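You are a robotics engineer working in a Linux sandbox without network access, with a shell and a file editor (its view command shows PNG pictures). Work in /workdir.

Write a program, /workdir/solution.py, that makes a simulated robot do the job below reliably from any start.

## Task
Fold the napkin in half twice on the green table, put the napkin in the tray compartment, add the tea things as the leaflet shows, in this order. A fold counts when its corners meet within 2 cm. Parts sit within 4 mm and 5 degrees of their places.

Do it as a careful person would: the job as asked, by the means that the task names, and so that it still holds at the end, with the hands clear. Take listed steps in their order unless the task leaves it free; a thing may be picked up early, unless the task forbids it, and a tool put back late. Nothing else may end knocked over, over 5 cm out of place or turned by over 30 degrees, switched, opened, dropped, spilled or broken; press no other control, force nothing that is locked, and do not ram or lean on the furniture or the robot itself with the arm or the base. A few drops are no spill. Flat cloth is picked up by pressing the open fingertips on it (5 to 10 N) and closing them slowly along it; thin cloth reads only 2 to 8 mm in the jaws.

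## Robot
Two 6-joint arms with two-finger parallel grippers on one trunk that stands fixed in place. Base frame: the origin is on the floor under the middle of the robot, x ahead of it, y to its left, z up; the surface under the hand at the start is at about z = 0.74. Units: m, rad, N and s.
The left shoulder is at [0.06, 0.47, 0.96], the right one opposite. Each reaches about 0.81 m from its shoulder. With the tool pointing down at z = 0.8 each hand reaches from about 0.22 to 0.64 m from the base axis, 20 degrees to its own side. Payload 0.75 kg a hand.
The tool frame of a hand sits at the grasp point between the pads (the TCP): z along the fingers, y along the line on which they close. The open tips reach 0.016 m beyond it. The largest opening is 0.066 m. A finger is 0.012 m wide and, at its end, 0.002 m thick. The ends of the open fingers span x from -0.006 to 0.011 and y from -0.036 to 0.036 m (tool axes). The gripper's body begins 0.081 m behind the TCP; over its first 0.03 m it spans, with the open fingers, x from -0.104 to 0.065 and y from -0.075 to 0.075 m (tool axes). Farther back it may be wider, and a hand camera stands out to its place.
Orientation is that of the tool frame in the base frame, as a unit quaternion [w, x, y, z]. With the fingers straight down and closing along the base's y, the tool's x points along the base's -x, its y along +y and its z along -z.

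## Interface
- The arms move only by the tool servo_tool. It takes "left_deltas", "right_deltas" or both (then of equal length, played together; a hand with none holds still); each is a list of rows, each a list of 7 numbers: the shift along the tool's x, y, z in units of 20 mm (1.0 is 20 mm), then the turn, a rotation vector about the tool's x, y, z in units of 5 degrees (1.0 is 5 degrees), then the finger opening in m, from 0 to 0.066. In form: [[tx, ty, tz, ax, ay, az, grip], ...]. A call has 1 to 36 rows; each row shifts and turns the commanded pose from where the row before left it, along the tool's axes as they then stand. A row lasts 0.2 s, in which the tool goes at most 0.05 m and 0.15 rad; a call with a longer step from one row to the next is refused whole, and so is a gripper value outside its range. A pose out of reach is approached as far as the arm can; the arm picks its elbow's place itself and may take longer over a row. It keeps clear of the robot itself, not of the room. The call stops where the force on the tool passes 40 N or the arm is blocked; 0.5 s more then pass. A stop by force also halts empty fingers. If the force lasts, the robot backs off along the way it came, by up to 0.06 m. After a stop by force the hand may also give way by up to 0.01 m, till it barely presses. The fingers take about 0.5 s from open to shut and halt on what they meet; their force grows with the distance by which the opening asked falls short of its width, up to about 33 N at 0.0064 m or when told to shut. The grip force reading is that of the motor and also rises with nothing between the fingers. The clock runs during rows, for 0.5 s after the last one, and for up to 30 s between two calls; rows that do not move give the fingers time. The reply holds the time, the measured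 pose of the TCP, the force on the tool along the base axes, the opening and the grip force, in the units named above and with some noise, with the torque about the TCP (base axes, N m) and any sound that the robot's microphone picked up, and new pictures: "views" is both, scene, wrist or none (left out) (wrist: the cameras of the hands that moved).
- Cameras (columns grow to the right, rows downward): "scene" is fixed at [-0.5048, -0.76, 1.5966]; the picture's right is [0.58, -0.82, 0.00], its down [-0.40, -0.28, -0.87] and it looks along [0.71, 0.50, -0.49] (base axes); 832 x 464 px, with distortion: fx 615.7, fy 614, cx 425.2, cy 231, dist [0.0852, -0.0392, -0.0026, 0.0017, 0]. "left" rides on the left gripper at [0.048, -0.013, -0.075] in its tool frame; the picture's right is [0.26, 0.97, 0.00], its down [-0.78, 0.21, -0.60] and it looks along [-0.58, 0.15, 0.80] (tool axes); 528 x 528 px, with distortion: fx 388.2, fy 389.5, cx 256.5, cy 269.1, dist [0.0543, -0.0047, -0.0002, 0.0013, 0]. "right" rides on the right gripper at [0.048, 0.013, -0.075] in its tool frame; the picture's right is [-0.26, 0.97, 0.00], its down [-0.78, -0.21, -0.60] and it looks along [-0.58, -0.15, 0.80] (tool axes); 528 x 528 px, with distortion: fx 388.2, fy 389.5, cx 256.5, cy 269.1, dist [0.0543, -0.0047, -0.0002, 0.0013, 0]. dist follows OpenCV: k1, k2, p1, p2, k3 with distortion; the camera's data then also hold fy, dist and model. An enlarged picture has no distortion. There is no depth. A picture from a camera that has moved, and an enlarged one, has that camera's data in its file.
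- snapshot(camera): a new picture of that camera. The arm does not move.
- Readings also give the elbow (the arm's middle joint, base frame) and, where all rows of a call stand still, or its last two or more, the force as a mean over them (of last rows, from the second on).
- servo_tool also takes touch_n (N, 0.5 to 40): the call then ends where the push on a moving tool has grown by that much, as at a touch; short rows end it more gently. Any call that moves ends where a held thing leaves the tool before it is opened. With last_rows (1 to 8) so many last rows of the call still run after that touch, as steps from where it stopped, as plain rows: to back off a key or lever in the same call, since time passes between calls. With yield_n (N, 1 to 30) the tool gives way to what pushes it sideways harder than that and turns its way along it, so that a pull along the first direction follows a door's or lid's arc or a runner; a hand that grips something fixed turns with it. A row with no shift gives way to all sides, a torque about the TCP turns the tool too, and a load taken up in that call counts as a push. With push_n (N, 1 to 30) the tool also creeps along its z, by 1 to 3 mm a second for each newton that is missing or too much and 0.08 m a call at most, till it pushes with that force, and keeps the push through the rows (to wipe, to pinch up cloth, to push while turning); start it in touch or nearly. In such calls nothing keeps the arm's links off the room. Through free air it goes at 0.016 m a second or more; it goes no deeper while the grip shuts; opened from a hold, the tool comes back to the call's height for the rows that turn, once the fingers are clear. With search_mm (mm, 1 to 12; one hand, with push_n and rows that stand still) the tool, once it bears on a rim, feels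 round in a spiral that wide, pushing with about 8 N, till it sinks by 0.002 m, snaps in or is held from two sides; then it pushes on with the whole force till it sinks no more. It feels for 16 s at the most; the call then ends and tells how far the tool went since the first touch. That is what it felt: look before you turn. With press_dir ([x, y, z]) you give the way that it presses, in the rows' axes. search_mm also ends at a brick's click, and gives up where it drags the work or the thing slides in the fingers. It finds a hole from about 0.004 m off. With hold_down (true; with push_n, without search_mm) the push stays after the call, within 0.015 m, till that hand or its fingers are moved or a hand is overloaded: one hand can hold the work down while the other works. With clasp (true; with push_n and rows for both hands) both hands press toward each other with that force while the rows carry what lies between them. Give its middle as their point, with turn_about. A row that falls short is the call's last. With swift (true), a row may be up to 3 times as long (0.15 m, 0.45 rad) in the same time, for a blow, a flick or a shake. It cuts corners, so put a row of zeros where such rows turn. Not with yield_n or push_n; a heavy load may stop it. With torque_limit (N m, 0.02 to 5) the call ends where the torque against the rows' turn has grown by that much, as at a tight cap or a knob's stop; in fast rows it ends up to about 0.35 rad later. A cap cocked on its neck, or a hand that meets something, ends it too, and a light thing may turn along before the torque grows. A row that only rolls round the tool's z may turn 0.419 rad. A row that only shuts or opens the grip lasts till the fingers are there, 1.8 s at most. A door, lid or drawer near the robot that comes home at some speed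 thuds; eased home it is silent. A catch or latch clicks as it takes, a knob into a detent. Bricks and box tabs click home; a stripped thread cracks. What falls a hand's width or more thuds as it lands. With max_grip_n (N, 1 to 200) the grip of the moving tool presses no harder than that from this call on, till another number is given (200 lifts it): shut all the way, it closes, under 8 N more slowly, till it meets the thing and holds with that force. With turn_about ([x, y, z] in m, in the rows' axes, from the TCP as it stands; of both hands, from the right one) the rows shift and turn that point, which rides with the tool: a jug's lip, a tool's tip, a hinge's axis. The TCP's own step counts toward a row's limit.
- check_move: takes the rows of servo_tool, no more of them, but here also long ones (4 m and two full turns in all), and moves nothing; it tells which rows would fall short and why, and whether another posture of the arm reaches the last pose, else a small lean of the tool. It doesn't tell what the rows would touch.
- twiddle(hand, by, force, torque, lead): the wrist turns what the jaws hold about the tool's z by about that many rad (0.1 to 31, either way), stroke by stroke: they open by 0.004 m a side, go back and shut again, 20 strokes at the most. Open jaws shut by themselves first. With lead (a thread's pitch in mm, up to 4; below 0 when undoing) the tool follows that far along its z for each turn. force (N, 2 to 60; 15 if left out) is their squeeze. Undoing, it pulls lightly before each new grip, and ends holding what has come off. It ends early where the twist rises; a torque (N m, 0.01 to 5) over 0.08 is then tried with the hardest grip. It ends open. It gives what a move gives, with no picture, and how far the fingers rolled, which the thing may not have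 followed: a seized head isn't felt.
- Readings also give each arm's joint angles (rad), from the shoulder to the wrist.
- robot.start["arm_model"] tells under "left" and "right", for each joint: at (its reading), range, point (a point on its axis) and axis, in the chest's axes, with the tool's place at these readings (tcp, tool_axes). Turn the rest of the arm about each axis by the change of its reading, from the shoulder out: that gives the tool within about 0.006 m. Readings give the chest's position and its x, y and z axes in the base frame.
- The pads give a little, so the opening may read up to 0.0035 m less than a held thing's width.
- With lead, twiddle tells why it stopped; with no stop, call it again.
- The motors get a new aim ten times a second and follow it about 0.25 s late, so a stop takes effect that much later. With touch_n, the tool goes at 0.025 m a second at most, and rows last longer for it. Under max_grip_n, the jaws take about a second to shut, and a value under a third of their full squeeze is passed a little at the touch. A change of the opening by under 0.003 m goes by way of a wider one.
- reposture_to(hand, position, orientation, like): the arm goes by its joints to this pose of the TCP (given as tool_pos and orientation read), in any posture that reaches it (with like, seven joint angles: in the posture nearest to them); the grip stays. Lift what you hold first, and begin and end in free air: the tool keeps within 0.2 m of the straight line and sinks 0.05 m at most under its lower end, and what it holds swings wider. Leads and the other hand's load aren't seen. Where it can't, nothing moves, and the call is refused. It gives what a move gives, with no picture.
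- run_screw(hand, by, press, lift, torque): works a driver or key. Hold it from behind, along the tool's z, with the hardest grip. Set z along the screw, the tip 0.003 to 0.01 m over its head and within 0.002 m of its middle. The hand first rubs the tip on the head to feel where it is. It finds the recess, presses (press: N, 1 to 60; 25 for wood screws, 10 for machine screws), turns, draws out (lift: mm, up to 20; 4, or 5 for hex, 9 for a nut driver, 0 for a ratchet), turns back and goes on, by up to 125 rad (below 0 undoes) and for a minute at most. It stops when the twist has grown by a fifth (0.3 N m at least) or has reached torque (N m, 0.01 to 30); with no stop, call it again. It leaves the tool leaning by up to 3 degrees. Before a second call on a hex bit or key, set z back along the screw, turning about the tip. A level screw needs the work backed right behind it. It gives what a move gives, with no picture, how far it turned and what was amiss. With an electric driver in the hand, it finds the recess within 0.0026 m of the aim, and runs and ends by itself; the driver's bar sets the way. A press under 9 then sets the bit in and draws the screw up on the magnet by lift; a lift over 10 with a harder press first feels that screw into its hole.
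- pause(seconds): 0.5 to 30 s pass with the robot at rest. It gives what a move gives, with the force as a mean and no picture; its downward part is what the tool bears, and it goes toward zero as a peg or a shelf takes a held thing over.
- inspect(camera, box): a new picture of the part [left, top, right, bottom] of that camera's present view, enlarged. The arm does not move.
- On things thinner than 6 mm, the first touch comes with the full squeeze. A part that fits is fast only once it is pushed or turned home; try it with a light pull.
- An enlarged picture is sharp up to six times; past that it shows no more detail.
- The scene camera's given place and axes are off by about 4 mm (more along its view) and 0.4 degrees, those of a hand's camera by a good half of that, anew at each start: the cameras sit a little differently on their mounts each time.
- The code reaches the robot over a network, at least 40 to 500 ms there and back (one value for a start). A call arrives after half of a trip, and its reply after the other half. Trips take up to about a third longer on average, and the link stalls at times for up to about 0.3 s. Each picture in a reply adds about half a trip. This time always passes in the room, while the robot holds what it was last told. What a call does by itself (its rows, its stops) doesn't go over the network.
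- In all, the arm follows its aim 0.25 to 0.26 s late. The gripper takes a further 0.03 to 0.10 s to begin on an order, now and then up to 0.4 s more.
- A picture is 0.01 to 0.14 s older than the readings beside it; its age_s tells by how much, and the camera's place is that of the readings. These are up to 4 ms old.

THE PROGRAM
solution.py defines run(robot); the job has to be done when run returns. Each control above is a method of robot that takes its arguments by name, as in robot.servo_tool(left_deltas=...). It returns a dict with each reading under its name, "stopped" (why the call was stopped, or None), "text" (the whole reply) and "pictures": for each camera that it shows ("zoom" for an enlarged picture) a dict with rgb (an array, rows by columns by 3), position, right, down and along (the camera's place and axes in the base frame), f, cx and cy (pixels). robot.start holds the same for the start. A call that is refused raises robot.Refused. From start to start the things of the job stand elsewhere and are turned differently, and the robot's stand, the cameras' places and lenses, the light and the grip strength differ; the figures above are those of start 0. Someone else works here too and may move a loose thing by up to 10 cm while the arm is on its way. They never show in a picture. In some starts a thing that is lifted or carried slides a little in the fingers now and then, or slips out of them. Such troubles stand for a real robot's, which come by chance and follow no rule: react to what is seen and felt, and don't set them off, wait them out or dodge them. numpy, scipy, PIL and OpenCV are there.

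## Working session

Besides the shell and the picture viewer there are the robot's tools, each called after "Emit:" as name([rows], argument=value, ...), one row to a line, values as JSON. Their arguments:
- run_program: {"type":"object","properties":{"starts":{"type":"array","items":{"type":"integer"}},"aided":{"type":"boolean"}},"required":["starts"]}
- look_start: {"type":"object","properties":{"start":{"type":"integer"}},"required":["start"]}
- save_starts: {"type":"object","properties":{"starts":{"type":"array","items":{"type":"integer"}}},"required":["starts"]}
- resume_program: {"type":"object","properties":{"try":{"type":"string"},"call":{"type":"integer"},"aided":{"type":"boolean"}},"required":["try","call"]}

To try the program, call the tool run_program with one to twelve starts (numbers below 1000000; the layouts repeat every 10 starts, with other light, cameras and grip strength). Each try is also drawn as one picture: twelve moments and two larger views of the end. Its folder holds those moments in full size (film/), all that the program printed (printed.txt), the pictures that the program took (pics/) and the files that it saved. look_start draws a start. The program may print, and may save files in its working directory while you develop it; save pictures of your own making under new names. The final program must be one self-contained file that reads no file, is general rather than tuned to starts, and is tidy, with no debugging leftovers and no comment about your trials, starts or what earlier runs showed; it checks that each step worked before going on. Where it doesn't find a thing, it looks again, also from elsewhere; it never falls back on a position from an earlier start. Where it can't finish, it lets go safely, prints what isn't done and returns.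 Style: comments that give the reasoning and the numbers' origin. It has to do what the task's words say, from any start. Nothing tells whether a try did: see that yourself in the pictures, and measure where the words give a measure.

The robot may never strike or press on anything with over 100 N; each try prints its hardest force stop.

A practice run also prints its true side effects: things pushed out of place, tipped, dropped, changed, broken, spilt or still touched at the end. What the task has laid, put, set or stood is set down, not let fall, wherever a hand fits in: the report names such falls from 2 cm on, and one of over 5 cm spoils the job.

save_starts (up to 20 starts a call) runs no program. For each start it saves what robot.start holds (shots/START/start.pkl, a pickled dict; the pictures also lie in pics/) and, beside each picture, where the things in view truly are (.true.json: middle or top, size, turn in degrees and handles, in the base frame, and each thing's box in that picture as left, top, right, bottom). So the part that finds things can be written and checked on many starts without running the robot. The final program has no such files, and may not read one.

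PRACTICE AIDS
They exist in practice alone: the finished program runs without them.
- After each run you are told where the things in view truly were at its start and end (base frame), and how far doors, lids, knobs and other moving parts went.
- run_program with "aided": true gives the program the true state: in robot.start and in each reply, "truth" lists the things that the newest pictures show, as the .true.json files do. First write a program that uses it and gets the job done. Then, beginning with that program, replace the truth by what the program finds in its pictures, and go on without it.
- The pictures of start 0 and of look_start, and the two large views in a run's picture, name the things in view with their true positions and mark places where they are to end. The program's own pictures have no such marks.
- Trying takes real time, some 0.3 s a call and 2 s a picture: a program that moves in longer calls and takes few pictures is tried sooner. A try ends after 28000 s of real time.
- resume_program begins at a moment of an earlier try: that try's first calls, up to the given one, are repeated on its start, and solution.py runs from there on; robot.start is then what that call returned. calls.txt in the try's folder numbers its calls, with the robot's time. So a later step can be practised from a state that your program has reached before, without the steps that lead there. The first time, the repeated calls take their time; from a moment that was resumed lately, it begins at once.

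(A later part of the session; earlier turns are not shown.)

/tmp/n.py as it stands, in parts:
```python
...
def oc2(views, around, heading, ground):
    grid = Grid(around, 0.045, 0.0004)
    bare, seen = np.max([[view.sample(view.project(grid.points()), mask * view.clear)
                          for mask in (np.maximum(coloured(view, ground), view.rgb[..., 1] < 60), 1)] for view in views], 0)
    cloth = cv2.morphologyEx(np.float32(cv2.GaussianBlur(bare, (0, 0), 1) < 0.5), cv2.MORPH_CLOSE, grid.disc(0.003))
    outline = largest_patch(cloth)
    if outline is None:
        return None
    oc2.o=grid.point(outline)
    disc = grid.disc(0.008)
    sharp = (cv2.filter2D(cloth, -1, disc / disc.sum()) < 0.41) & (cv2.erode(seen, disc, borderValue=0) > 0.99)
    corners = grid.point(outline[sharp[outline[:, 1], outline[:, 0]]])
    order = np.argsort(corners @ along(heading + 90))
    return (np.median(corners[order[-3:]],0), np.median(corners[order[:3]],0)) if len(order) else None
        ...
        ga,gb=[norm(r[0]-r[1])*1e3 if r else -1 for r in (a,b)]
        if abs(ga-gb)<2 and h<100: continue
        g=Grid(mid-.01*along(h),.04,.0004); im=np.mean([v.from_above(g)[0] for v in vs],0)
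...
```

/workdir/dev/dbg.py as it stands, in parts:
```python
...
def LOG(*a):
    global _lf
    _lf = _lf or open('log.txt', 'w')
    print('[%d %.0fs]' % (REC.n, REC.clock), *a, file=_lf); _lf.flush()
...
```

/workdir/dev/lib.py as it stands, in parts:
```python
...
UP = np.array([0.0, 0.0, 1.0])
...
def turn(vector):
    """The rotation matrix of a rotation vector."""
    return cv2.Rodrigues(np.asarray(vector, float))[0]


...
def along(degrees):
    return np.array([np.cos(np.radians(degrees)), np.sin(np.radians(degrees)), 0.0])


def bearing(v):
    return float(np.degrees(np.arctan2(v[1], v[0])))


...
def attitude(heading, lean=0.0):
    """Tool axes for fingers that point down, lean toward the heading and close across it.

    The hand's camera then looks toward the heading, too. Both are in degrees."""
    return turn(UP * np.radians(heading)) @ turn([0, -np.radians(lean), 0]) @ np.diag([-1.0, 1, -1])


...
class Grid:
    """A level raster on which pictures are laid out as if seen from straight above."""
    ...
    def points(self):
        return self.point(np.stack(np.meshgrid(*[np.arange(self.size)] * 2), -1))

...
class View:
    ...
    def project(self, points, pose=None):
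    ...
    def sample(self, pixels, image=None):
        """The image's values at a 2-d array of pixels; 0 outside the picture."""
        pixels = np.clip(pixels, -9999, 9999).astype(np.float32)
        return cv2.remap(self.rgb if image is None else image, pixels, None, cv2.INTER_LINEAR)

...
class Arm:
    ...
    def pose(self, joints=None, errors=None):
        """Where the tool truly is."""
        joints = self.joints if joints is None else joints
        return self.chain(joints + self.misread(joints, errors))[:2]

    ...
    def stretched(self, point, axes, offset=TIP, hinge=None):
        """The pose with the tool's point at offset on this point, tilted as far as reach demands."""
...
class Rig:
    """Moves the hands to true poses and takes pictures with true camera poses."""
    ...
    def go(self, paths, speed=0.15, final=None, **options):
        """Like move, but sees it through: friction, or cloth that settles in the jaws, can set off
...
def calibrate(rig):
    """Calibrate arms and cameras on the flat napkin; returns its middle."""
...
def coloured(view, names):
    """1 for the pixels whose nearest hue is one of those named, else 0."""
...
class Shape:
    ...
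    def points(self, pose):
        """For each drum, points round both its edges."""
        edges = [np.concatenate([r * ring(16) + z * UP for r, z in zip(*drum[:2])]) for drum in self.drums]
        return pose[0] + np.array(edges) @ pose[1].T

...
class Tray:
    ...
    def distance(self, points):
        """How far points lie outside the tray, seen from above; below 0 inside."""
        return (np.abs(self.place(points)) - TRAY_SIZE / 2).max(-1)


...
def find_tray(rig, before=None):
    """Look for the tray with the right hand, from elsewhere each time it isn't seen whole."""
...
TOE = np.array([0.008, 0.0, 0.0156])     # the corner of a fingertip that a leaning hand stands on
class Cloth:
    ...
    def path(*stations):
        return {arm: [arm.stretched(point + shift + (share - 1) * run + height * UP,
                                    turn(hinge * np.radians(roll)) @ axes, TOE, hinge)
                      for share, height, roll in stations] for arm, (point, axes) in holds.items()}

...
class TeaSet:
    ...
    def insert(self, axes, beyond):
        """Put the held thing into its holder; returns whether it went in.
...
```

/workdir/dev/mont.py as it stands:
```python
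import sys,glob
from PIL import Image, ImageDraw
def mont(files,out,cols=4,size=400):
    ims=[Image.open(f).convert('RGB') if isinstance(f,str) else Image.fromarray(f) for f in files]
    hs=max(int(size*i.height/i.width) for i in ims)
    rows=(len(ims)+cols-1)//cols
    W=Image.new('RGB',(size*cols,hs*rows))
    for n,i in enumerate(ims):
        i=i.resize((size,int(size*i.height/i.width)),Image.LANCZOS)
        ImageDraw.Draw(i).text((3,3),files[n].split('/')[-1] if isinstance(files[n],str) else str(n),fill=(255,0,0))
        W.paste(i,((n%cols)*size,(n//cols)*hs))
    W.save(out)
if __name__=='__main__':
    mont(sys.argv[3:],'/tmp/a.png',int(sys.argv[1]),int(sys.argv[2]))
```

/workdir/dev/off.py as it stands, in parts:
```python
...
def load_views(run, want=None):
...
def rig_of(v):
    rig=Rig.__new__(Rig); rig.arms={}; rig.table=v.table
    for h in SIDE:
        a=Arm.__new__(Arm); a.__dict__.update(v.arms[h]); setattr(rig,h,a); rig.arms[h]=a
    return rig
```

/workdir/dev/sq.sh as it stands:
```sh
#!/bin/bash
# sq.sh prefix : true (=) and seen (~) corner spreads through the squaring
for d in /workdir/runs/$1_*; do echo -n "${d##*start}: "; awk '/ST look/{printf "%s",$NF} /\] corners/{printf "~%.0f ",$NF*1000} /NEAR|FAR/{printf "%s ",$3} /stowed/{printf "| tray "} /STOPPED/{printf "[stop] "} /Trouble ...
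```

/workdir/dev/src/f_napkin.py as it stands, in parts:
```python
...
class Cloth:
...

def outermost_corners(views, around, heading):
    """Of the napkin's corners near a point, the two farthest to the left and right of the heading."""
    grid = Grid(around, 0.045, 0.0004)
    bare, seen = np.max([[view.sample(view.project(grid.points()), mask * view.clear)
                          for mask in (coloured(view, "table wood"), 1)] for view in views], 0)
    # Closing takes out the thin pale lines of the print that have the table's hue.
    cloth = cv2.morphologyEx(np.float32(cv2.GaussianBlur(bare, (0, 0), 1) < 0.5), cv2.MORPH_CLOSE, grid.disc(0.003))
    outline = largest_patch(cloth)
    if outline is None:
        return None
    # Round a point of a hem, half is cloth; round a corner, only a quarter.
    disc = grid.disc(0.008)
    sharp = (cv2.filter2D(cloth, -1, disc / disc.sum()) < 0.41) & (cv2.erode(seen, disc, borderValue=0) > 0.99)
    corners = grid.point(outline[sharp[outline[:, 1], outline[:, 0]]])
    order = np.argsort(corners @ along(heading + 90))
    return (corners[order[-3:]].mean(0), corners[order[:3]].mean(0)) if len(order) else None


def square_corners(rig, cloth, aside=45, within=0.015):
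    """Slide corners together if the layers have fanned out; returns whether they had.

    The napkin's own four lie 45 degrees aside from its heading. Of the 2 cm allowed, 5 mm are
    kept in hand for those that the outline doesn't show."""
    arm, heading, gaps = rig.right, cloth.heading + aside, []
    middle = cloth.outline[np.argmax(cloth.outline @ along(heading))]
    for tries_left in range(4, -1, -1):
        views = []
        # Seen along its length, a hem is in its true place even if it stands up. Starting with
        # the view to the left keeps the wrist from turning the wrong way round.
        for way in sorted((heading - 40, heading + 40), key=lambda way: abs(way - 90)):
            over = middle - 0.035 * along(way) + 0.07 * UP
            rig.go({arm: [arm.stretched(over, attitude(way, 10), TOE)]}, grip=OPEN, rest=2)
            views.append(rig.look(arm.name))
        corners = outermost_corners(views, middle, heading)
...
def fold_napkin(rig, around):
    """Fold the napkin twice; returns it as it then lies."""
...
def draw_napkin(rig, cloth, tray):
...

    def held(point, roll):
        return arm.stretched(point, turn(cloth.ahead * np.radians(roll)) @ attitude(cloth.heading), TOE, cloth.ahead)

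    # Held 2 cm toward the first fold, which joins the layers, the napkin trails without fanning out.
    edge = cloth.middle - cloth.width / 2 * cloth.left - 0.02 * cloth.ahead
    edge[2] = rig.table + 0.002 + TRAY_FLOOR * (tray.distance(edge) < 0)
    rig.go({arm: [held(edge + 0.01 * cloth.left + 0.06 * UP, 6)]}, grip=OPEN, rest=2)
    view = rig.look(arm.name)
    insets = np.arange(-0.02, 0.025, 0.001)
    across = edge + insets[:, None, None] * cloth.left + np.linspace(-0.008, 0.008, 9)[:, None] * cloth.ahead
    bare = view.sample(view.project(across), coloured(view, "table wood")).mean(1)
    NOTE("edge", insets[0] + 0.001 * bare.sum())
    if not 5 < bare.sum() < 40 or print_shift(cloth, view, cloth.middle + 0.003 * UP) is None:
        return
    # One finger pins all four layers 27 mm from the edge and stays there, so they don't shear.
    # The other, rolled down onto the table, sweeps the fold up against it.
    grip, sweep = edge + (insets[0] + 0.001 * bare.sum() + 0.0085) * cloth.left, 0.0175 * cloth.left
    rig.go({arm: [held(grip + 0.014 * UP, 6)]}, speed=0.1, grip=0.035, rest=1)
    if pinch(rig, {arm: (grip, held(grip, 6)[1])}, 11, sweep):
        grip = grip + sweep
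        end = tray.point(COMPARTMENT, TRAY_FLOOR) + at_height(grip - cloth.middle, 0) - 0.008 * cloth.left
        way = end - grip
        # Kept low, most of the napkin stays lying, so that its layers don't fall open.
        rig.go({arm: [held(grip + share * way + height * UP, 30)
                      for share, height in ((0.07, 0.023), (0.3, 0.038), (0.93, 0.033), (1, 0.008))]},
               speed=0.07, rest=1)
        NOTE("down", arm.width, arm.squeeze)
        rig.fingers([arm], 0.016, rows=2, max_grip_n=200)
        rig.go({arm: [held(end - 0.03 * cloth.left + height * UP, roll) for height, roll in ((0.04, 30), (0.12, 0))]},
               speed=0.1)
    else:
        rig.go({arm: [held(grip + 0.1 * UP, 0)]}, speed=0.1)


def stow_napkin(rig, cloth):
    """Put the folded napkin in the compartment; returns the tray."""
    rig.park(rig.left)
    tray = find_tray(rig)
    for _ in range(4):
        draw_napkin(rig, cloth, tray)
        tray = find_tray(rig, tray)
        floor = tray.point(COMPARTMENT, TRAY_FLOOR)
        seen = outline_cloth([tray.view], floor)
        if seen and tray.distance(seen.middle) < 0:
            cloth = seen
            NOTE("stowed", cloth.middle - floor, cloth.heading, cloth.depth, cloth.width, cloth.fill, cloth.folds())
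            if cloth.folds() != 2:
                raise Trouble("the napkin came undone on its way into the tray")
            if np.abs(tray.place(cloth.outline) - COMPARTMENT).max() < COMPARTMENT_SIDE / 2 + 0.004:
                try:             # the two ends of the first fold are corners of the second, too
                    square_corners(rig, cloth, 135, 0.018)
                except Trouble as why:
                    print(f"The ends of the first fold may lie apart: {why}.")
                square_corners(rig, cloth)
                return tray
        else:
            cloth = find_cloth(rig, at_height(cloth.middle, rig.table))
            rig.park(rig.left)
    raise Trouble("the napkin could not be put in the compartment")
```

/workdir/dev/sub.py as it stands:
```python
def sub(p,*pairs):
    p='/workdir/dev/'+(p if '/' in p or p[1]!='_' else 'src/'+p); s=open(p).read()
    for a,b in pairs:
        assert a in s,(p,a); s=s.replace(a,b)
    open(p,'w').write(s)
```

View /tmp/a.png

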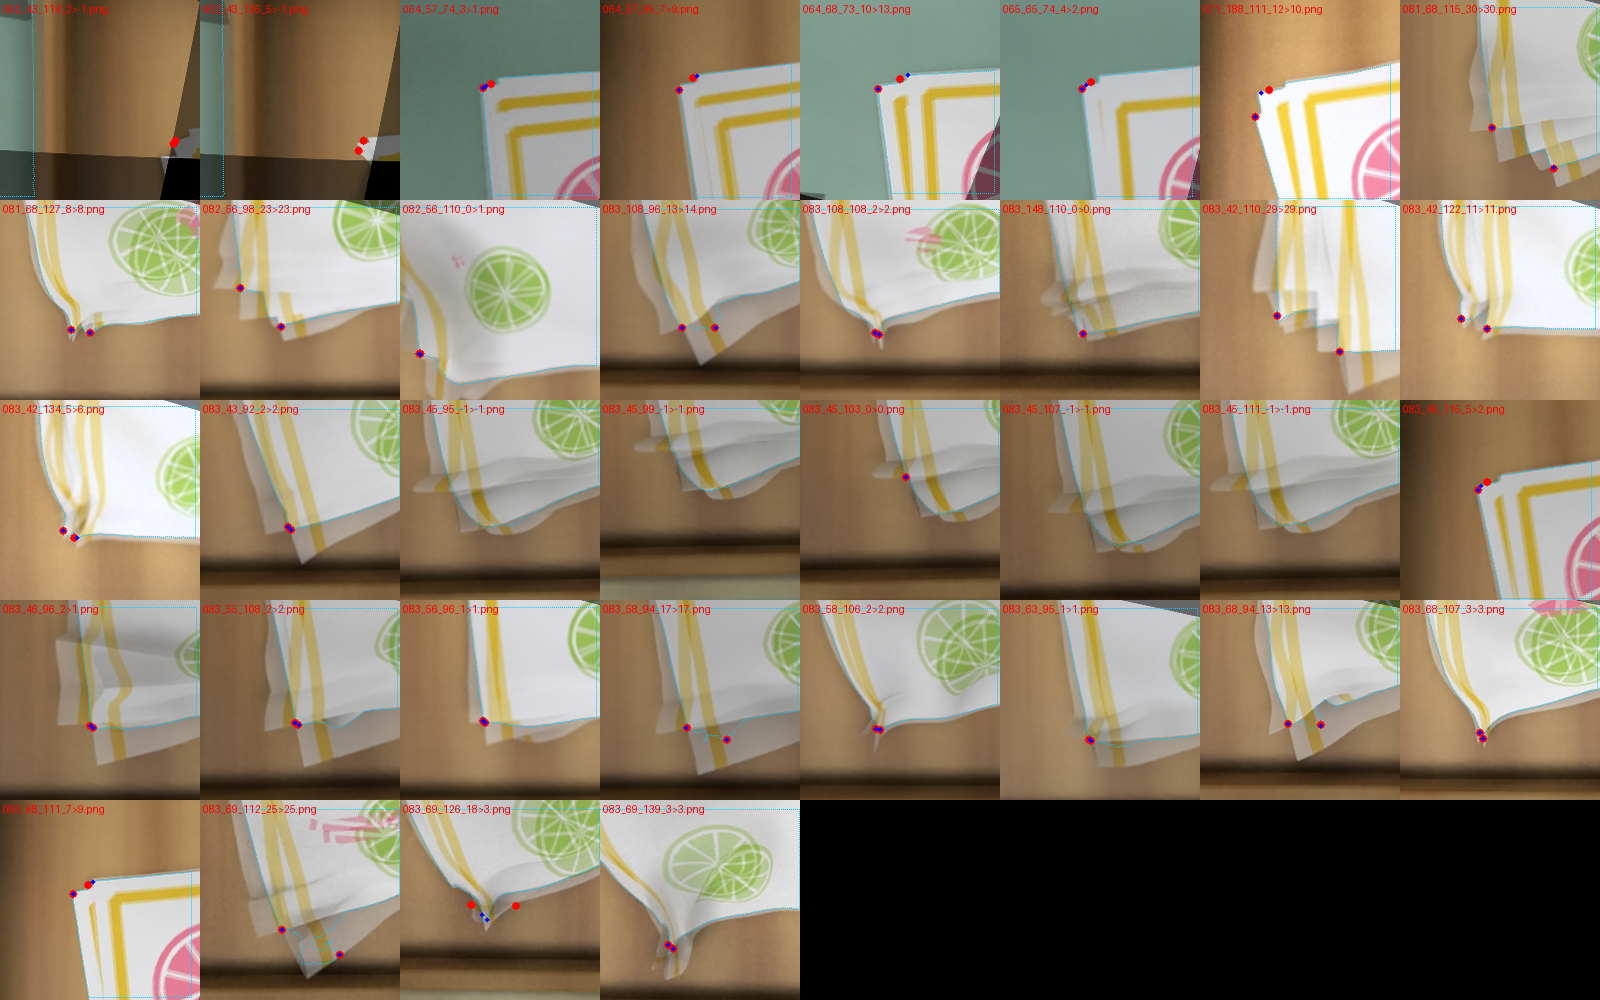

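```bash
cd /workdir; cat > /tmp/n2.py <<'E'
import sys; sys.path.insert(0,'/workdir/dev')
from off import *
files=[]
pal=np.array([(200,200,200),(0,200,200),(255,100,200),(200,150,0),(255,255,0),(150,255,0),(0,120,0),(120,60,0)])
for run,n in (('083_start69',112),('083_start108',96),('083_start58',94),('083_start68',94)):
    vs=load_views('/workdir/runs/'+run,lambda d:d['n'] in (n-2,n))
    P=[rig_of(v).right.pose() for v in vs]; ways=[bearing(r[:,1])-90 for p,r in P]
    mid=np.mean([p+r@TOE+.035*along(w) for (p,r),w in zip(P,ways)],0); mid[2]=vs[0].table+.006
    g=Grid(mid,.04,.0004)
    for v in vs:
        coloured(v,'wood'); px=v.project(g.points())
        for k,im in enumerate((v.sample(px),v.sample(px,np.float32(pal[v.hues])))):
            f='/tmp/n/%s_%d_%d.png'%(run,v.n,k); cv2.imwrite(f,np.clip(np.rot90(im,1)[:,::-1,::-1],0,255).astype(np.uint8)); files.append(f)
    v=vs[0]; L=v.sample(v.project(mid+np.arange(-.02,.02,.004)[:,None,None]*[1,0,0]+[0,-.008,0]),v.logs)[:,0]
    print(run,' '.join('%.2f,%.2f,%d'%(l[0]-l[1],l[2]-l[1],np.exp(l[1])) for l in L))
mont(files,'/tmp/a.png',8,200)
E
python3 /tmp/n2.py
```

```text
083_start69 0.32,-0.44,30 0.18,-0.18,88 0.20,-0.20,119 0.21,-0.19,119 0.19,-0.19,115 0.02,-0.01,208 0.00,0.00,211 0.01,0.01,205 0.00,-0.01,203 0.01,0.01,204
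083_start108 0.32,-0.47,36 0.19,-0.20,63 0.19,-0.19,106 0.20,-0.19,112 0.19,-0.19,109 0.18,-0.18,101 0.05,-0.04,149 -0.00,0.01,208 -0.00,0.01,204 -0.00,0.01,203
083_start58 0.18,-0.18,95 0.19,-0.19,103 0.20,-0.19,101 0.19,-0.19,96 0.18,-0.19,93 0.01,0.00,168 0.01,-0.00,159 0.01,-0.00,154 0.00,0.01,172 -0.00,0.00,176
083_start68 0.29,-0.37,32 0.19,-0.17,81 0.20,-0.20,113 0.20,-0.21,113 0.20,-0.21,108 0.19,-0.18,99 0.01,-0.01,201 0.01,-0.01,197 0.01,-0.00,201 0.00,-0.00,206
```

View /tmp/a.png

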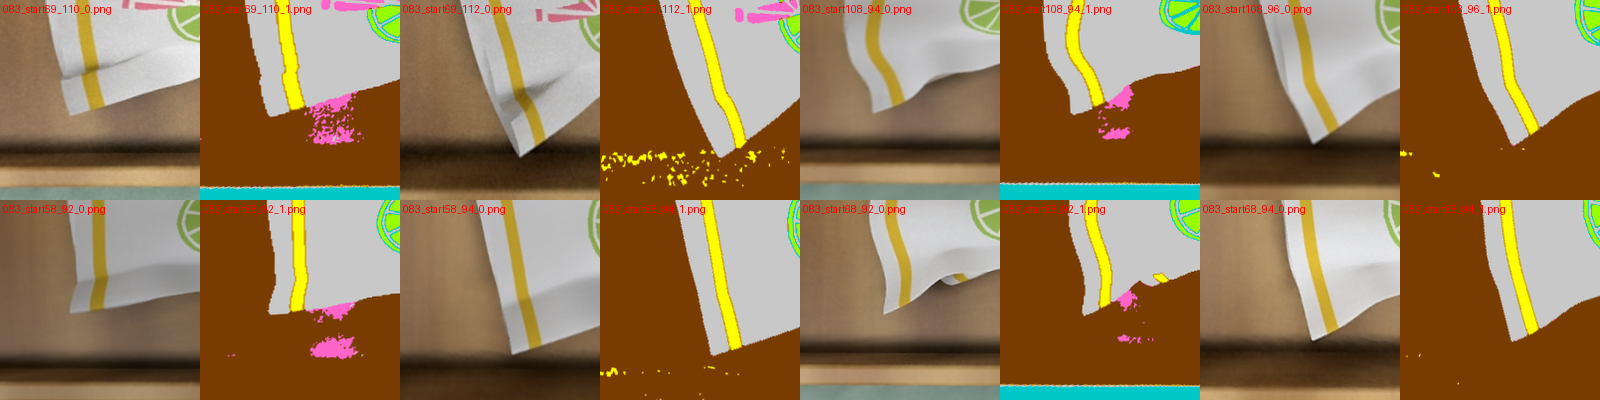

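```bash
cd /workdir/dev; cat > /tmp/s.py <<'E'
from sub import sub
sub('f_napkin.py',
('''def outermost_corners(views, around, heading):
''','''def uncovered(view):
    """1 where a view shows table or tray. Against the light, the wood's hue pales to (0.19, -0.19)."""
    red, blue = (view.logs[..., k] - view.logs[..., 1] for k in (0, 2))
    return np.maximum(coloured(view, "table wood"), np.hypot(red - 0.19, blue + 0.19) < 0.1)


def outermost_corners(views, around, heading):
'''),
('for mask in (coloured(view, "table wood"), 1)]','for mask in (uncovered(view), 1)]'),
('return (corners[order[-3:]].mean(0), corners[order[:3]].mean(0)) if len(order) else None',
 'return [np.median(corners[end], 0) for end in (order[-3:], order[:3])] if len(order) else None'),
('def square_corners(rig, cloth, aside=45, within=0.015):','def square_corners(rig, cloth, aside=45, within=0.015, tries=4):'),
('for tries_left in range(4, -1, -1):','for tries_left in range(tries, -1, -1):'),
('square_corners(rig, cloth, 135, 0.018)','square_corners(rig, cloth, 135, 0.018, 1)'),
('bare = view.sample(view.project(across), coloured(view, "table wood")).mean(1)','bare = view.sample(view.project(across), uncovered(view)).mean(1)'),
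('''    def held(point, roll):
        return arm.stretched(point, turn(cloth.ahead * np.radians(roll)) @ attitude(cloth.heading), TOE, cloth.ahead)
''','''    def held(point, roll, slant=0.0):
        hinge = along(cloth.heading + slant)
        return arm.stretched(point, turn(hinge * np.radians(roll)) @ attitude(cloth.heading + slant), TOE, hinge)
'''),
('''        way = end - grip
        # Kept low, most of the napkin stays lying, so that its layers don't fall open.
        rig.go({arm: [held(grip + share * way + height * UP, 30)
                      for share, height in ((0.07, 0.023), (0.3, 0.038), (0.93, 0.033), (1, 0.008))]},
               speed=0.07, rest=1)
''','''        # Kept low, most of the napkin stays lying, so that its layers don't fall open. Meeting
        # the rim squarely, the edge's limp far end would be rolled under, so the napkin is turned
        # about its middle till that end trails and climbs the rim bit by bit.
        stations = (0.07, 0.023, 10), (0.27, 0.038, 30), (0.55, 0.037, 30), (0.93, 0.033, 0), (1, 0.008, 0)
        rig.go({arm: [held(grip + share * (end - grip) + height * UP + 0.001 * slant * cloth.ahead, 30, slant)
                      for share, height, slant in stations if not slant or tray.distance(edge) > 0]},
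               speed=0.07, rest=1)
'''))
E
PYTHONPATH=. python3 /tmp/s.py; cd ..; sed -i 's/np.maximum(coloured(view, ground), view.rgb\[..., 1\] < 60)/coloured(view,"table wood")/' /tmp/n.py; sed -i 's/if abs(ga-gb)<2 and h<100/if abs(ga-gb)<1.5/' /tmp/n.py; python3 /tmp/n.py
cat > dev/e37b.py <<'E'
_sq=square_corners
def square_corners(rig,cloth,aside=45,*a):
    if aside>90: LOG('NEAR')
    try: return _sq(rig,cloth,aside,*a)
    finally:
        if aside>90: LOG('FAR')
def main(robot):
    rig=Rig(robot); m=calibrate(rig)
    c=fold_napkin(rig,m); t=stow_napkin(rig,c); find_tray(rig,t)
E
dev/var.sh dev/e37b.py "dict(pic=0)"
```

```text
169 6
```

View /tmp/a.png

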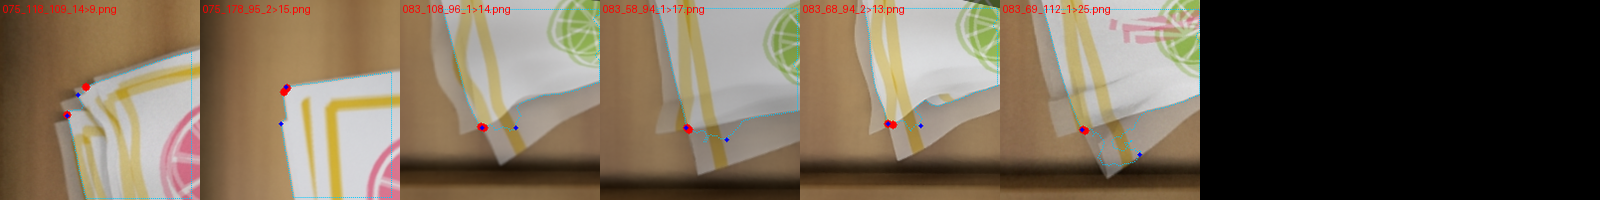

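```bash
cd /workdir; grep -h "\] cloth .* 2$" runs/0[678]*/log.txt | awk '{printf "%.0f ",$(NF-4)}'; echo; grep -h "stowed" runs/0[678]*/log.txt | awk '{printf "%.0f ",$(NF-4)}'
```

```text
15 7 0 9 7 10 3 1 4 5 4 5 3 -2 6 2 3 2 7 5 2 -0 4 7 0 0 6 5 1 3 5 0 9 4 3 6 4 6 4 -2 3 6 2 0 6 6 6 2 3 -2 -2 -2 -2 -2 
16 8 13 3 10 9 11 9 10 5 8 9 15 8 14 10 8 4 8 13 8 4 7 5 16 15 2 10 13 4 7 12 8 15 7 9 9 8 14 13 4 16 12 6 10 7 10 9 9 15 6 4 5 4 
```

Emit:
run_program(starts=[208,148,42,69,56,68,45,43,50,51,54,57], aided=true)

```text
start 208: the program ran to its end; ended at 228 s after 100 calls; force stops 0; side effects: none; picture: runs/089_start208/film.png
truly, at the start (base frame, m): napkin middle [0.524, 0.04, 0.74], its own corners [[0.356, 0.191, 0.74], [0.373, -0.128, 0.74], [0.692, -0.112, 0.74], [0.675, 0.208, 0.74]], 100% lying open; green table top [0.664, 0.0, 0.74], turned -90.0 degrees; tray compartment top [0.468, -0.315, 0.746], turned -90.0 degrees; pink tea beaker middle [0.713, 0.334, 0.785], turned -111.0 degrees; steel tea strainer middle [0.618, 0.33, 0.773], turned -75.0 degrees; panda lid middle [0.391, 0.447, 0.759], turned -68.0 degrees; green tea caddy middle [0.643, 0.245, 0.771], turned -85.0 degrees; yellow sugar pot middle [0.53, 0.33, 0.766], turned -115.0 degrees; yellow sugar lid middle [0.438, 0.332, 0.755], turned -86.0 degrees; pink sticker tin middle [0.434, 1.035, 0.748], turned -6.0 degrees
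truly, at the end (base frame, m): napkin middle [0.458, -0.319, 0.75], its own corners [[0.523, -0.232, 0.747], [0.523, -0.239, 0.747], [0.523, -0.239, 0.746], [0.521, -0.241, 0.748]], 21% lying open; green table top [0.664, 0.0, 0.74], turned -90.0 degrees; tray compartment top [0.468, -0.315, 0.746], turned -90.0 degrees; pink tea beaker middle [0.713, 0.334, 0.785], turned -111.0 degrees; steel tea strainer middle [0.618, 0.33, 0.773], turned -75.0 degrees; panda lid middle [0.391, 0.447, 0.759], turned -68.0 degrees; green tea caddy middle [0.643, 0.245, 0.771], turned -85.0 degrees; yellow sugar pot middle [0.53, 0.33, 0.766], turned -115.0 degrees; yellow sugar lid middle [0.438, 0.332, 0.755], turned -86.0 degrees; bamboo tea tray middle [0.516, -0.315, 0.752], turned -90.0 degrees

start 148: the program ran to its end; ended at 203 s after 101 calls; force stops 0; side effects: none; picture: runs/089_start148/film.png
truly, at the start (base frame, m): napkin middle [0.524, 0.04, 0.74], its own corners [[0.356, 0.191, 0.74], [0.373, -0.128, 0.74], [0.692, -0.112, 0.74], [0.675, 0.208, 0.74]], 100% lying open; green table top [0.664, 0.0, 0.74], turned -90.0 degrees; tray compartment top [0.468, -0.315, 0.746], turned -90.0 degrees; pink tea beaker middle [0.713, 0.334, 0.785], turned -111.0 degrees; steel tea strainer middle [0.618, 0.33, 0.773], turned -75.0 degrees; panda lid middle [0.391, 0.447, 0.759], turned -68.0 degrees; green tea caddy middle [0.643, 0.245, 0.771], turned -85.0 degrees; yellow sugar pot middle [0.53, 0.33, 0.766], turned -115.0 degrees; yellow sugar lid middle [0.438, 0.332, 0.755], turned -86.0 degrees
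truly, at the end (base frame, m): napkin middle [0.462, -0.318, 0.75], its own corners [[0.522, -0.228, 0.747], [0.527, -0.239, 0.747], [0.525, -0.24, 0.746], [0.524, -0.241, 0.748]], 20% lying open; tray compartment top [0.468, -0.315, 0.746], turned -90.0 degrees; pink tea beaker middle [0.713, 0.334, 0.785], turned -111.0 degrees; steel tea strainer middle [0.618, 0.33, 0.773], turned -75.0 degrees; green tea caddy middle [0.643, 0.245, 0.771], turned -85.0 degrees; yellow sugar pot middle [0.53, 0.33, 0.766], turned -115.0 degrees; yellow sugar lid middle [0.438, 0.332, 0.755], turned -86.0 degrees; bamboo tea tray middle [0.516, -0.315, 0.752], turned -90.0 degrees

start 42: the program ran to its end; ended at 211 s after 112 calls; force stops 0; side effects: none; picture: runs/089_start42/film.png
truly, at the start (base frame, m): napkin middle [0.474, 0.04, 0.74], its own corners [[0.306, 0.191, 0.74], [0.323, -0.128, 0.74], [0.642, -0.111, 0.74], [0.625, 0.208, 0.74]], 100% lying open; green table top [0.614, 0.0, 0.74], turned -90.0 degrees; tray compartment top [0.418, -0.315, 0.746], turned -90.0 degrees; pink tea beaker middle [0.648, 0.398, 0.785], turned -102.0 degrees; steel tea strainer middle [0.431, 0.388, 0.773], turned -56.0 degrees; panda lid middle [0.322, 0.419, 0.759], turned -69.0 degrees; green tea caddy middle [0.679, 0.177, 0.771], turned -85.0 degrees; yellow sugar pot middle [0.558, 0.32, 0.766], turned -127.0 degrees; yellow sugar lid middle [0.328, 0.297, 0.755], turned -123.0 degrees; pink sticker tin middle [0.384, 1.035, 0.748], turned -6.0 degrees
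truly, at the end (base frame, m): napkin middle [0.406, -0.313, 0.75], its own corners [[0.462, -0.229, 0.747], [0.459, -0.228, 0.746], [0.464, -0.231, 0.746], [0.458, -0.236, 0.747]], 21% lying open; green table top [0.614, 0.0, 0.74], turned -90.0 degrees; tray compartment top [0.418, -0.315, 0.746], turned -90.0 degrees; pink tea beaker middle [0.648, 0.398, 0.785], turned -102.0 degrees; steel tea strainer middle [0.431, 0.388, 0.773], turned -56.0 degrees; green tea caddy middle [0.679, 0.177, 0.771], turned -85.0 degrees; yellow sugar pot middle [0.558, 0.32, 0.766], turned -127.0 degrees; yellow sugar lid middle [0.328, 0.297, 0.755], turned -123.0 degrees; bamboo tea tray middle [0.466, -0.315, 0.752], turned -90.0 degrees

start 69: the program ran to its end; ended at 180 s after 100 calls; force stops 0; side effects: none; picture: runs/089_start69/film.png
truly, at the start (base frame, m): napkin middle [0.474, 0.04, 0.74], its own corners [[0.306, 0.191, 0.74], [0.323, -0.128, 0.74], [0.642, -0.111, 0.74], [0.625, 0.208, 0.74]], 100% lying open; green table top [0.614, 0.0, 0.74], turned -90.0 degrees; tray compartment top [0.418, -0.315, 0.746], turned -90.0 degrees; pink tea beaker middle [0.563, 0.424, 0.785], turned -96.0 degrees; steel tea strainer middle [0.457, 0.449, 0.773], turned -102.0 degrees; panda lid middle [0.45, 0.297, 0.759], turned -70.0 degrees; green tea caddy middle [0.674, 0.174, 0.771], turned -107.0 degrees; yellow sugar pot middle [0.568, 0.339, 0.766], turned -99.0 degrees; yellow sugar lid middle [0.317, 0.316, 0.755], turned -110.0 degrees; bamboo tea tray middle [0.466, -0.315, 0.752], turned -90.0 degrees
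truly, at the end (base frame, m): napkin middle [0.41, -0.321, 0.749], its own corners [[0.472, -0.237, 0.747], [0.476, -0.24, 0.747], [0.481, -0.244, 0.746], [0.474, -0.245, 0.748]], 21% lying open; green table top [0.614, 0.0, 0.74], turned -90.0 degrees; tray compartment top [0.418, -0.315, 0.746], turned -90.0 degrees; pink tea beaker middle [0.563, 0.424, 0.785], turned -96.0 degrees; steel tea strainer middle [0.457, 0.449, 0.773], turned -102.0 degrees; panda lid middle [0.45, 0.297, 0.759], turned -70.0 degrees; green tea caddy middle [0.674, 0.174, 0.771], turned -107.0 degrees; yellow sugar lid middle [0.317, 0.316, 0.755], turned -110.0 degrees; bamboo tea tray middle [0.466, -0.315, 0.752], turned -90.0 degrees

start 56: the program ran to its end; ended at 206 s after 116 calls; force stops 0; side effects: none; picture: runs/089_start56/film.png
truly, at the start (base frame, m): napkin middle [0.474, 0.04, 0.74], its own corners [[0.306, 0.191, 0.74], [0.323, -0.128, 0.74], [0.642, -0.112, 0.74], [0.625, 0.208, 0.74]], 100% lying open; green table top [0.614, 0.0, 0.74], turned -90.0 degrees; tray compartment top [0.418, -0.315, 0.746], turned -90.0 degrees; pink tea beaker middle [0.613, 0.382, 0.785], turned -85.0 degrees; steel tea strainer middle [0.499, 0.394, 0.773], turned -53.0 degrees; panda lid middle [0.314, 0.399, 0.759], turned -66.0 degrees; green tea caddy middle [0.637, 0.272, 0.771], turned -109.0 degrees; yellow sugar pot middle [0.549, 0.305, 0.766], turned -92.0 degrees; yellow sugar lid middle [0.319, 0.262, 0.755], turned -98.0 degrees; pink sticker tin middle [0.384, 1.035, 0.748], turned -6.0 degrees; bamboo tea tray middle [0.466, -0.315, 0.752], turned -90.0 degrees
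truly, at the end (base frame, m): napkin middle [0.41, -0.321, 0.75], its own corners [[0.464, -0.236, 0.746], [0.462, -0.241, 0.746], [0.47, -0.24, 0.746], [0.464, -0.24, 0.746]], 20% lying open; green table top [0.614, 0.0, 0.74], turned -90.0 degrees; tray compartment top [0.418, -0.315, 0.746], turned -90.0 degrees; pink tea beaker middle [0.613, 0.382, 0.785], turned -85.0 degrees; steel tea strainer middle [0.499, 0.394, 0.773], turned -53.0 degrees; panda lid middle [0.314, 0.399, 0.759], turned -66.0 degrees; green tea caddy middle [0.637, 0.272, 0.771], turned -109.0 degrees; yellow sugar pot middle [0.549, 0.305, 0.766], turned -92.0 degrees; yellow sugar lid middle [0.319, 0.262, 0.755], turned -98.0 degrees; bamboo tea tray middle [0.466, -0.315, 0.752], turned -90.0 degrees

start 68: the program ran to its end; ended at 203 s after 101 calls; force stops 0; side effects: none; picture: runs/089_start68/film.png
truly, at the start (base frame, m): napkin middle [0.524, 0.04, 0.74], its own corners [[0.356, 0.191, 0.74], [0.373, -0.128, 0.74], [0.692, -0.112, 0.74], [0.675, 0.208, 0.74]], 100% lying open; green table top [0.664, 0.0, 0.74], turned -90.0 degrees; tray compartment top [0.468, -0.315, 0.746], turned -90.0 degrees; pink tea beaker middle [0.713, 0.334, 0.785], turned -111.0 degrees; steel tea strainer middle [0.618, 0.33, 0.773], turned -75.0 degrees; panda lid middle [0.391, 0.447, 0.759], turned -68.0 degrees; green tea caddy middle [0.643, 0.245, 0.771], turned -85.0 degrees; yellow sugar pot middle [0.53, 0.33, 0.766], turned -115.0 degrees; yellow sugar lid middle [0.438, 0.332, 0.755], turned -86.0 degrees; bamboo tea tray middle [0.516, -0.315, 0.752], turned -90.0 degrees; pink sticker tin middle [0.434, 1.035, 0.748], turned -6.0 degrees
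truly, at the end (base frame, m): napkin middle [0.462, -0.319, 0.749], its own corners [[0.525, -0.233, 0.747], [0.53, -0.241, 0.747], [0.524, -0.236, 0.746], [0.524, -0.24, 0.748]], 21% lying open; green table top [0.664, 0.0, 0.74], turned -90.0 degrees; tray compartment top [0.468, -0.315, 0.746], turned -90.0 degrees; pink tea beaker middle [0.713, 0.334, 0.785], turned -111.0 degrees; steel tea strainer middle [0.618, 0.33, 0.773], turned -75.0 degrees; panda lid middle [0.391, 0.447, 0.759], turned -68.0 degrees; green tea caddy middle [0.643, 0.245, 0.771], turned -85.0 degrees; yellow sugar pot middle [0.53, 0.33, 0.766], turned -115.0 degrees; yellow sugar lid middle [0.438, 0.332, 0.755], turned -86.0 degrees; bamboo tea tray middle [0.516, -0.315, 0.752], turned -90.0 degrees

start 45: the program ran to its end; ended at 216 s after 100 calls; force stops 0; side effects: none; picture: runs/089_start45/film.png
truly, at the start (base frame, m): napkin middle [0.474, 0.04, 0.74], its own corners [[0.306, 0.191, 0.74], [0.323, -0.128, 0.74], [0.642, -0.111, 0.74], [0.625, 0.208, 0.74]], 100% lying open; green table top [0.614, 0.0, 0.74], turned -90.0 degrees; tray compartment top [0.418, -0.315, 0.746], turned -90.0 degrees; pink tea beaker middle [0.688, 0.424, 0.785], turned -65.0 degrees; steel tea strainer middle [0.447, 0.383, 0.773], turned -95.0 degrees; panda lid middle [0.341, 0.453, 0.759], turned -100.0 degrees; green tea caddy middle [0.634, 0.325, 0.771], turned -69.0 degrees; yellow sugar pot middle [0.551, 0.292, 0.766], turned -106.0 degrees; yellow sugar lid middle [0.313, 0.313, 0.755], turned -55.0 degrees; bamboo tea tray middle [0.466, -0.315, 0.752], turned -90.0 degrees
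truly, at the end (base frame, m): napkin middle [0.411, -0.318, 0.749], its own corners [[0.482, -0.234, 0.747], [0.479, -0.242, 0.747], [0.471, -0.238, 0.746], [0.477, -0.239, 0.748]], 22% lying open; green table top [0.614, 0.0, 0.74], turned -90.0 degrees; tray compartment top [0.418, -0.315, 0.746], turned -90.0 degrees; pink tea beaker middle [0.688, 0.424, 0.785], turned -65.0 degrees; steel tea strainer middle [0.447, 0.383, 0.773], turned -95.0 degrees; panda lid middle [0.341, 0.453, 0.759], turned -100.0 degrees; green tea caddy middle [0.634, 0.325, 0.771], turned -69.0 degrees; yellow sugar pot middle [0.551, 0.292, 0.766], turned -106.0 degrees; yellow sugar lid middle [0.313, 0.313, 0.755], turned -55.0 degrees; bamboo tea tray middle [0.466, -0.315, 0.752], turned -90.0 degrees

start 43: the program ran to its end; ended at 182 s after 99 calls; force stops 0; side effects: none; picture: runs/089_start43/film.png
truly, at the start (base frame, m): napkin middle [0.474, 0.04, 0.74], its own corners [[0.306, 0.191, 0.74], [0.323, -0.128, 0.74], [0.642, -0.112, 0.74], [0.625, 0.208, 0.74]], 100% lying open; green table top [0.614, 0.0, 0.74], turned -90.0 degrees; tray compartment top [0.418, -0.315, 0.746], turned -90.0 degrees; pink tea beaker middle [0.556, 0.407, 0.785], turned -96.0 degrees; steel tea strainer middle [0.455, 0.405, 0.773], turned -81.0 degrees; panda lid middle [0.361, 0.439, 0.759], turned -78.0 degrees; green tea caddy middle [0.702, 0.286, 0.771], turned -100.0 degrees; yellow sugar pot middle [0.455, 0.327, 0.766], turned -74.0 degrees; yellow sugar lid middle [0.329, 0.306, 0.755], turned -61.0 degrees
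truly, at the end (base frame, m): napkin middle [0.411, -0.313, 0.75], its own corners [[0.471, -0.226, 0.747], [0.472, -0.229, 0.747], [0.477, -0.23, 0.746], [0.472, -0.234, 0.748]], 21% lying open; green table top [0.614, 0.0, 0.74], turned -90.0 degrees; tray compartment top [0.418, -0.315, 0.746], turned -90.0 degrees; pink tea beaker middle [0.556, 0.407, 0.785], turned -96.0 degrees; steel tea strainer middle [0.455, 0.405, 0.773], turned -81.0 degrees; panda lid middle [0.361, 0.439, 0.759], turned -78.0 degrees; yellow sugar pot middle [0.455, 0.327, 0.766], turned -74.0 degrees; yellow sugar lid middle [0.329, 0.306, 0.755], turned -61.0 degrees; bamboo tea tray middle [0.466, -0.315, 0.752], turned -90.0 degrees

start 50: the program ran to its end; ended at 198 s after 101 calls; force stops 0; side effects: none; picture: runs/089_start50/film.png
truly, at the start (base frame, m): napkin middle [0.474, 0.04, 0.74], its own corners [[0.306, 0.191, 0.74], [0.323, -0.128, 0.74], [0.642, -0.112, 0.74], [0.625, 0.208, 0.74]], 100% lying open; green table top [0.614, 0.0, 0.74], turned -90.0 degrees; tray compartment top [0.418, -0.315, 0.746], turned -90.0 degrees; pink tea beaker middle [0.648, 0.395, 0.785], turned -105.0 degrees; steel tea strainer middle [0.472, 0.388, 0.773], turned -102.0 degrees; panda lid middle [0.336, 0.433, 0.759], turned -76.0 degrees; green tea caddy middle [0.578, 0.281, 0.771], turned -62.0 degrees; yellow sugar pot middle [0.427, 0.282, 0.766], turned -114.0 degrees; yellow sugar lid middle [0.343, 0.269, 0.755], turned -60.0 degrees; bamboo tea tray middle [0.466, -0.315, 0.752], turned -90.0 degrees
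truly, at the end (base frame, m): napkin middle [0.416, -0.318, 0.75], its own corners [[0.48, -0.236, 0.747], [0.48, -0.237, 0.747], [0.48, -0.238, 0.746], [0.482, -0.243, 0.748]], 20% lying open; green table top [0.614, 0.0, 0.74], turned -90.0 degrees; tray compartment top [0.418, -0.315, 0.746], turned -90.0 degrees; pink tea beaker middle [0.648, 0.395, 0.785], turned -105.0 degrees; steel tea strainer middle [0.472, 0.388, 0.773], turned -102.0 degrees; panda lid middle [0.336, 0.433, 0.759], turned -76.0 degrees; green tea caddy middle [0.578, 0.281, 0.771], turned -62.0 degrees; yellow sugar pot middle [0.427, 0.282, 0.766], turned -114.0 degrees; yellow sugar lid middle [0.343, 0.269, 0.755], turned -60.0 degrees; bamboo tea tray middle [0.466, -0.315, 0.752], turned -90.0 degrees

start 51: the program ran to its end; ended at 196 s after 111 calls; force stops 0; side effects: none; picture: runs/089_start51/film.png
truly, at the start (base frame, m): napkin middle [0.474, 0.04, 0.74], its own corners [[0.306, 0.191, 0.74], [0.323, -0.128, 0.74], [0.642, -0.112, 0.74], [0.625, 0.208, 0.74]], 100% lying open; green table top [0.614, 0.0, 0.74], turned -90.0 degrees; tray compartment top [0.418, -0.315, 0.746], turned -90.0 degrees; pink tea beaker middle [0.69, 0.318, 0.785], turned -56.0 degrees; steel tea strainer middle [0.537, 0.449, 0.773], turned -92.0 degrees; panda lid middle [0.315, 0.407, 0.759], turned -72.0 degrees; green tea caddy middle [0.692, 0.175, 0.771], turned -94.0 degrees; yellow sugar pot middle [0.556, 0.322, 0.766], turned -77.0 degrees; yellow sugar lid middle [0.475, 0.317, 0.755], turned -106.0 degrees; bamboo tea tray middle [0.466, -0.315, 0.752], turned -90.0 degrees
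truly, at the end (base frame, m): napkin middle [0.409, -0.315, 0.749], its own corners [[0.475, -0.229, 0.747], [0.476, -0.235, 0.747], [0.472, -0.238, 0.746], [0.473, -0.235, 0.748]], 21% lying open; green table top [0.614, 0.0, 0.74], turned -90.0 degrees; tray compartment top [0.418, -0.315, 0.746], turned -90.0 degrees; pink tea beaker middle [0.69, 0.318, 0.785], turned -56.0 degrees; steel tea strainer middle [0.537, 0.449, 0.773], turned -92.0 degrees; panda lid middle [0.315, 0.407, 0.759], turned -72.0 degrees; green tea caddy middle [0.692, 0.175, 0.771], turned -94.0 degrees; bamboo tea tray middle [0.466, -0.315, 0.752], turned -90.0 degrees

start 54: the program ran to its end; ended at 179 s after 98 calls; force stops 0; side effects: none; picture: runs/089_start54/film.png
truly, at the start (base frame, m): napkin middle [0.474, 0.04, 0.74], its own corners [[0.306, 0.191, 0.74], [0.323, -0.128, 0.74], [0.642, -0.111, 0.74], [0.625, 0.208, 0.74]], 100% lying open; green table top [0.614, 0.0, 0.74], turned -90.0 degrees; tray compartment top [0.418, -0.315, 0.746], turned -90.0 degrees; pink tea beaker middle [0.71, 0.293, 0.785], turned -128.0 degrees; steel tea strainer middle [0.466, 0.376, 0.773], turned -95.0 degrees; panda lid middle [0.333, 0.383, 0.759], turned -76.0 degrees; green tea caddy middle [0.618, 0.297, 0.771], turned -114.0 degrees; yellow sugar pot middle [0.497, 0.294, 0.766], turned -117.0 degrees; yellow sugar lid middle [0.408, 0.267, 0.755], turned -85.0 degrees; bamboo tea tray middle [0.466, -0.315, 0.752], turned -90.0 degrees; pink sticker tin middle [0.384, 1.035, 0.748], turned -6.0 degrees
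truly, at the end (base frame, m): napkin middle [0.41, -0.317, 0.749], its own corners [[0.472, -0.232, 0.747], [0.478, -0.237, 0.747], [0.478, -0.236, 0.746], [0.473, -0.239, 0.748]], 21% lying open; green table top [0.614, 0.0, 0.74], turned -90.0 degrees; tray compartment top [0.418, -0.315, 0.746], turned -90.0 degrees; pink tea beaker middle [0.71, 0.293, 0.785], turned -128.0 degrees; steel tea strainer middle [0.466, 0.376, 0.773], turned -95.0 degrees; panda lid middle [0.333, 0.383, 0.759], turned -76.0 degrees; green tea caddy middle [0.618, 0.297, 0.771], turned -114.0 degrees; yellow sugar pot middle [0.497, 0.294, 0.766], turned -117.0 degrees; yellow sugar lid middle [0.408, 0.267, 0.755], turned -85.0 degrees; bamboo tea tray middle [0.466, -0.315, 0.752], turned -90.0 degrees

start 57: the program ran to its end; ended at 184 s after 100 calls; force stops 0; side effects: none; picture: runs/089_start57/film.png
truly, at the start (base frame, m): napkin middle [0.474, 0.04, 0.74], its own corners [[0.306, 0.191, 0.74], [0.323, -0.128, 0.74], [0.642, -0.112, 0.74], [0.625, 0.208, 0.74]], 100% lying open; green table top [0.614, 0.0, 0.74], turned -90.0 degrees; tray compartment top [0.418, -0.315, 0.746], turned -90.0 degrees; pink tea beaker middle [0.653, 0.32, 0.785], turned -66.0 degrees; steel tea strainer middle [0.476, 0.462, 0.773], turned -65.0 degrees; panda lid middle [0.352, 0.458, 0.759], turned -77.0 degrees; green tea caddy middle [0.695, 0.218, 0.771], turned -115.0 degrees; yellow sugar pot middle [0.521, 0.311, 0.766], turned -124.0 degrees; yellow sugar lid middle [0.407, 0.279, 0.755], turned -113.0 degrees
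truly, at the end (base frame, m): napkin middle [0.41, -0.322, 0.749], its own corners [[0.472, -0.234, 0.747], [0.481, -0.243, 0.747], [0.474, -0.244, 0.746], [0.47, -0.243, 0.748]], 20% lying open; tray compartment top [0.418, -0.315, 0.746], turned -90.0 degrees; steel tea strainer middle [0.476, 0.462, 0.773], turned -65.0 degrees; panda lid middle [0.352, 0.458, 0.759], turned -77.0 degrees; green tea caddy middle [0.695, 0.218, 0.771], turned -115.0 degrees; yellow sugar pot middle [0.521, 0.311, 0.766], turned -124.0 degrees; yellow sugar lid middle [0.407, 0.279, 0.755], turned -113.0 degrees; bamboo tea tray middle [0.466, -0.315, 0.752], turned -90.0 degrees
```

```bash
cd /workdir; dev/sq.sh 089; grep -h stowed runs/089*/log.txt | cut -d' ' -f4-; python3 dev/mont.py 6 266 $(for d in runs/089*; do ls $d/s*tray.png | tail -1; done)
```

```text
148: =12~2 | tray NEAR =13~1 FAR =13~13 
208: =8~2 | tray NEAR =9~2 FAR =9~2 
42: =15~18 =7~8 | tray NEAR =8~10 FAR =8~7 
43: =6~1 [stop] | tray NEAR =8~1 FAR =8~8 
45: =12~1 | tray NEAR =11~18 FAR =11~1 
50: =8~2 | tray NEAR =7~11 FAR =7~1 
51: =11~1 | tray NEAR =10~19 =9~2 FAR =9~1 
54: =9~2 | tray NEAR =7~1 FAR =7~9 
56: =18~19 =4~7 | tray NEAR =8~1 FAR =8~13 
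57: =12~14 | tray NEAR =12~2 FAR =12~15 
68: =8~2 | tray NEAR =9~1 FAR =9~11 
69: =12~12 | tray NEAR =11~2 FAR =11~13 
[-0.0031 -0.0001  0.    ] 8.9306 0.1482 0.1575 0.928 2
[-0.0046 -0.0024  0.    ] 7.8237 0.1482 0.1566 0.9563 2
[-0.007   0.0042  0.    ] 7.125 0.1523 0.1477 0.9421 2
[-0.0026 -0.0002  0.    ] 9.6375 0.1508 0.1538 0.9237 2
[-0.0037  0.0001  0.    ] 5.0796 0.1537 0.1525 0.9428 2
[-0.0006 -0.0048  0.    ] 8.3374 0.1538 0.1503 0.8986 2
[-0.0029 -0.0011  0.    ] 4.3432 0.1557 0.1543 0.9325 2
[-0.0044 -0.0026  0.    ] 6.2156 0.1506 0.1497 0.9582 2
[-0.0043 -0.0033  0.    ] 11.0035 0.1516 0.1542 0.9259 2
[-0.0025 -0.004   0.    ] 8.1301 0.1529 0.1532 0.934 2
[-0.0012 -0.0016  0.    ] 7.1935 0.146 0.1518 0.9647 2
[-0.0049 -0.0064  0.    ] 5.7679 0.1521 0.1552 0.9237 2
```

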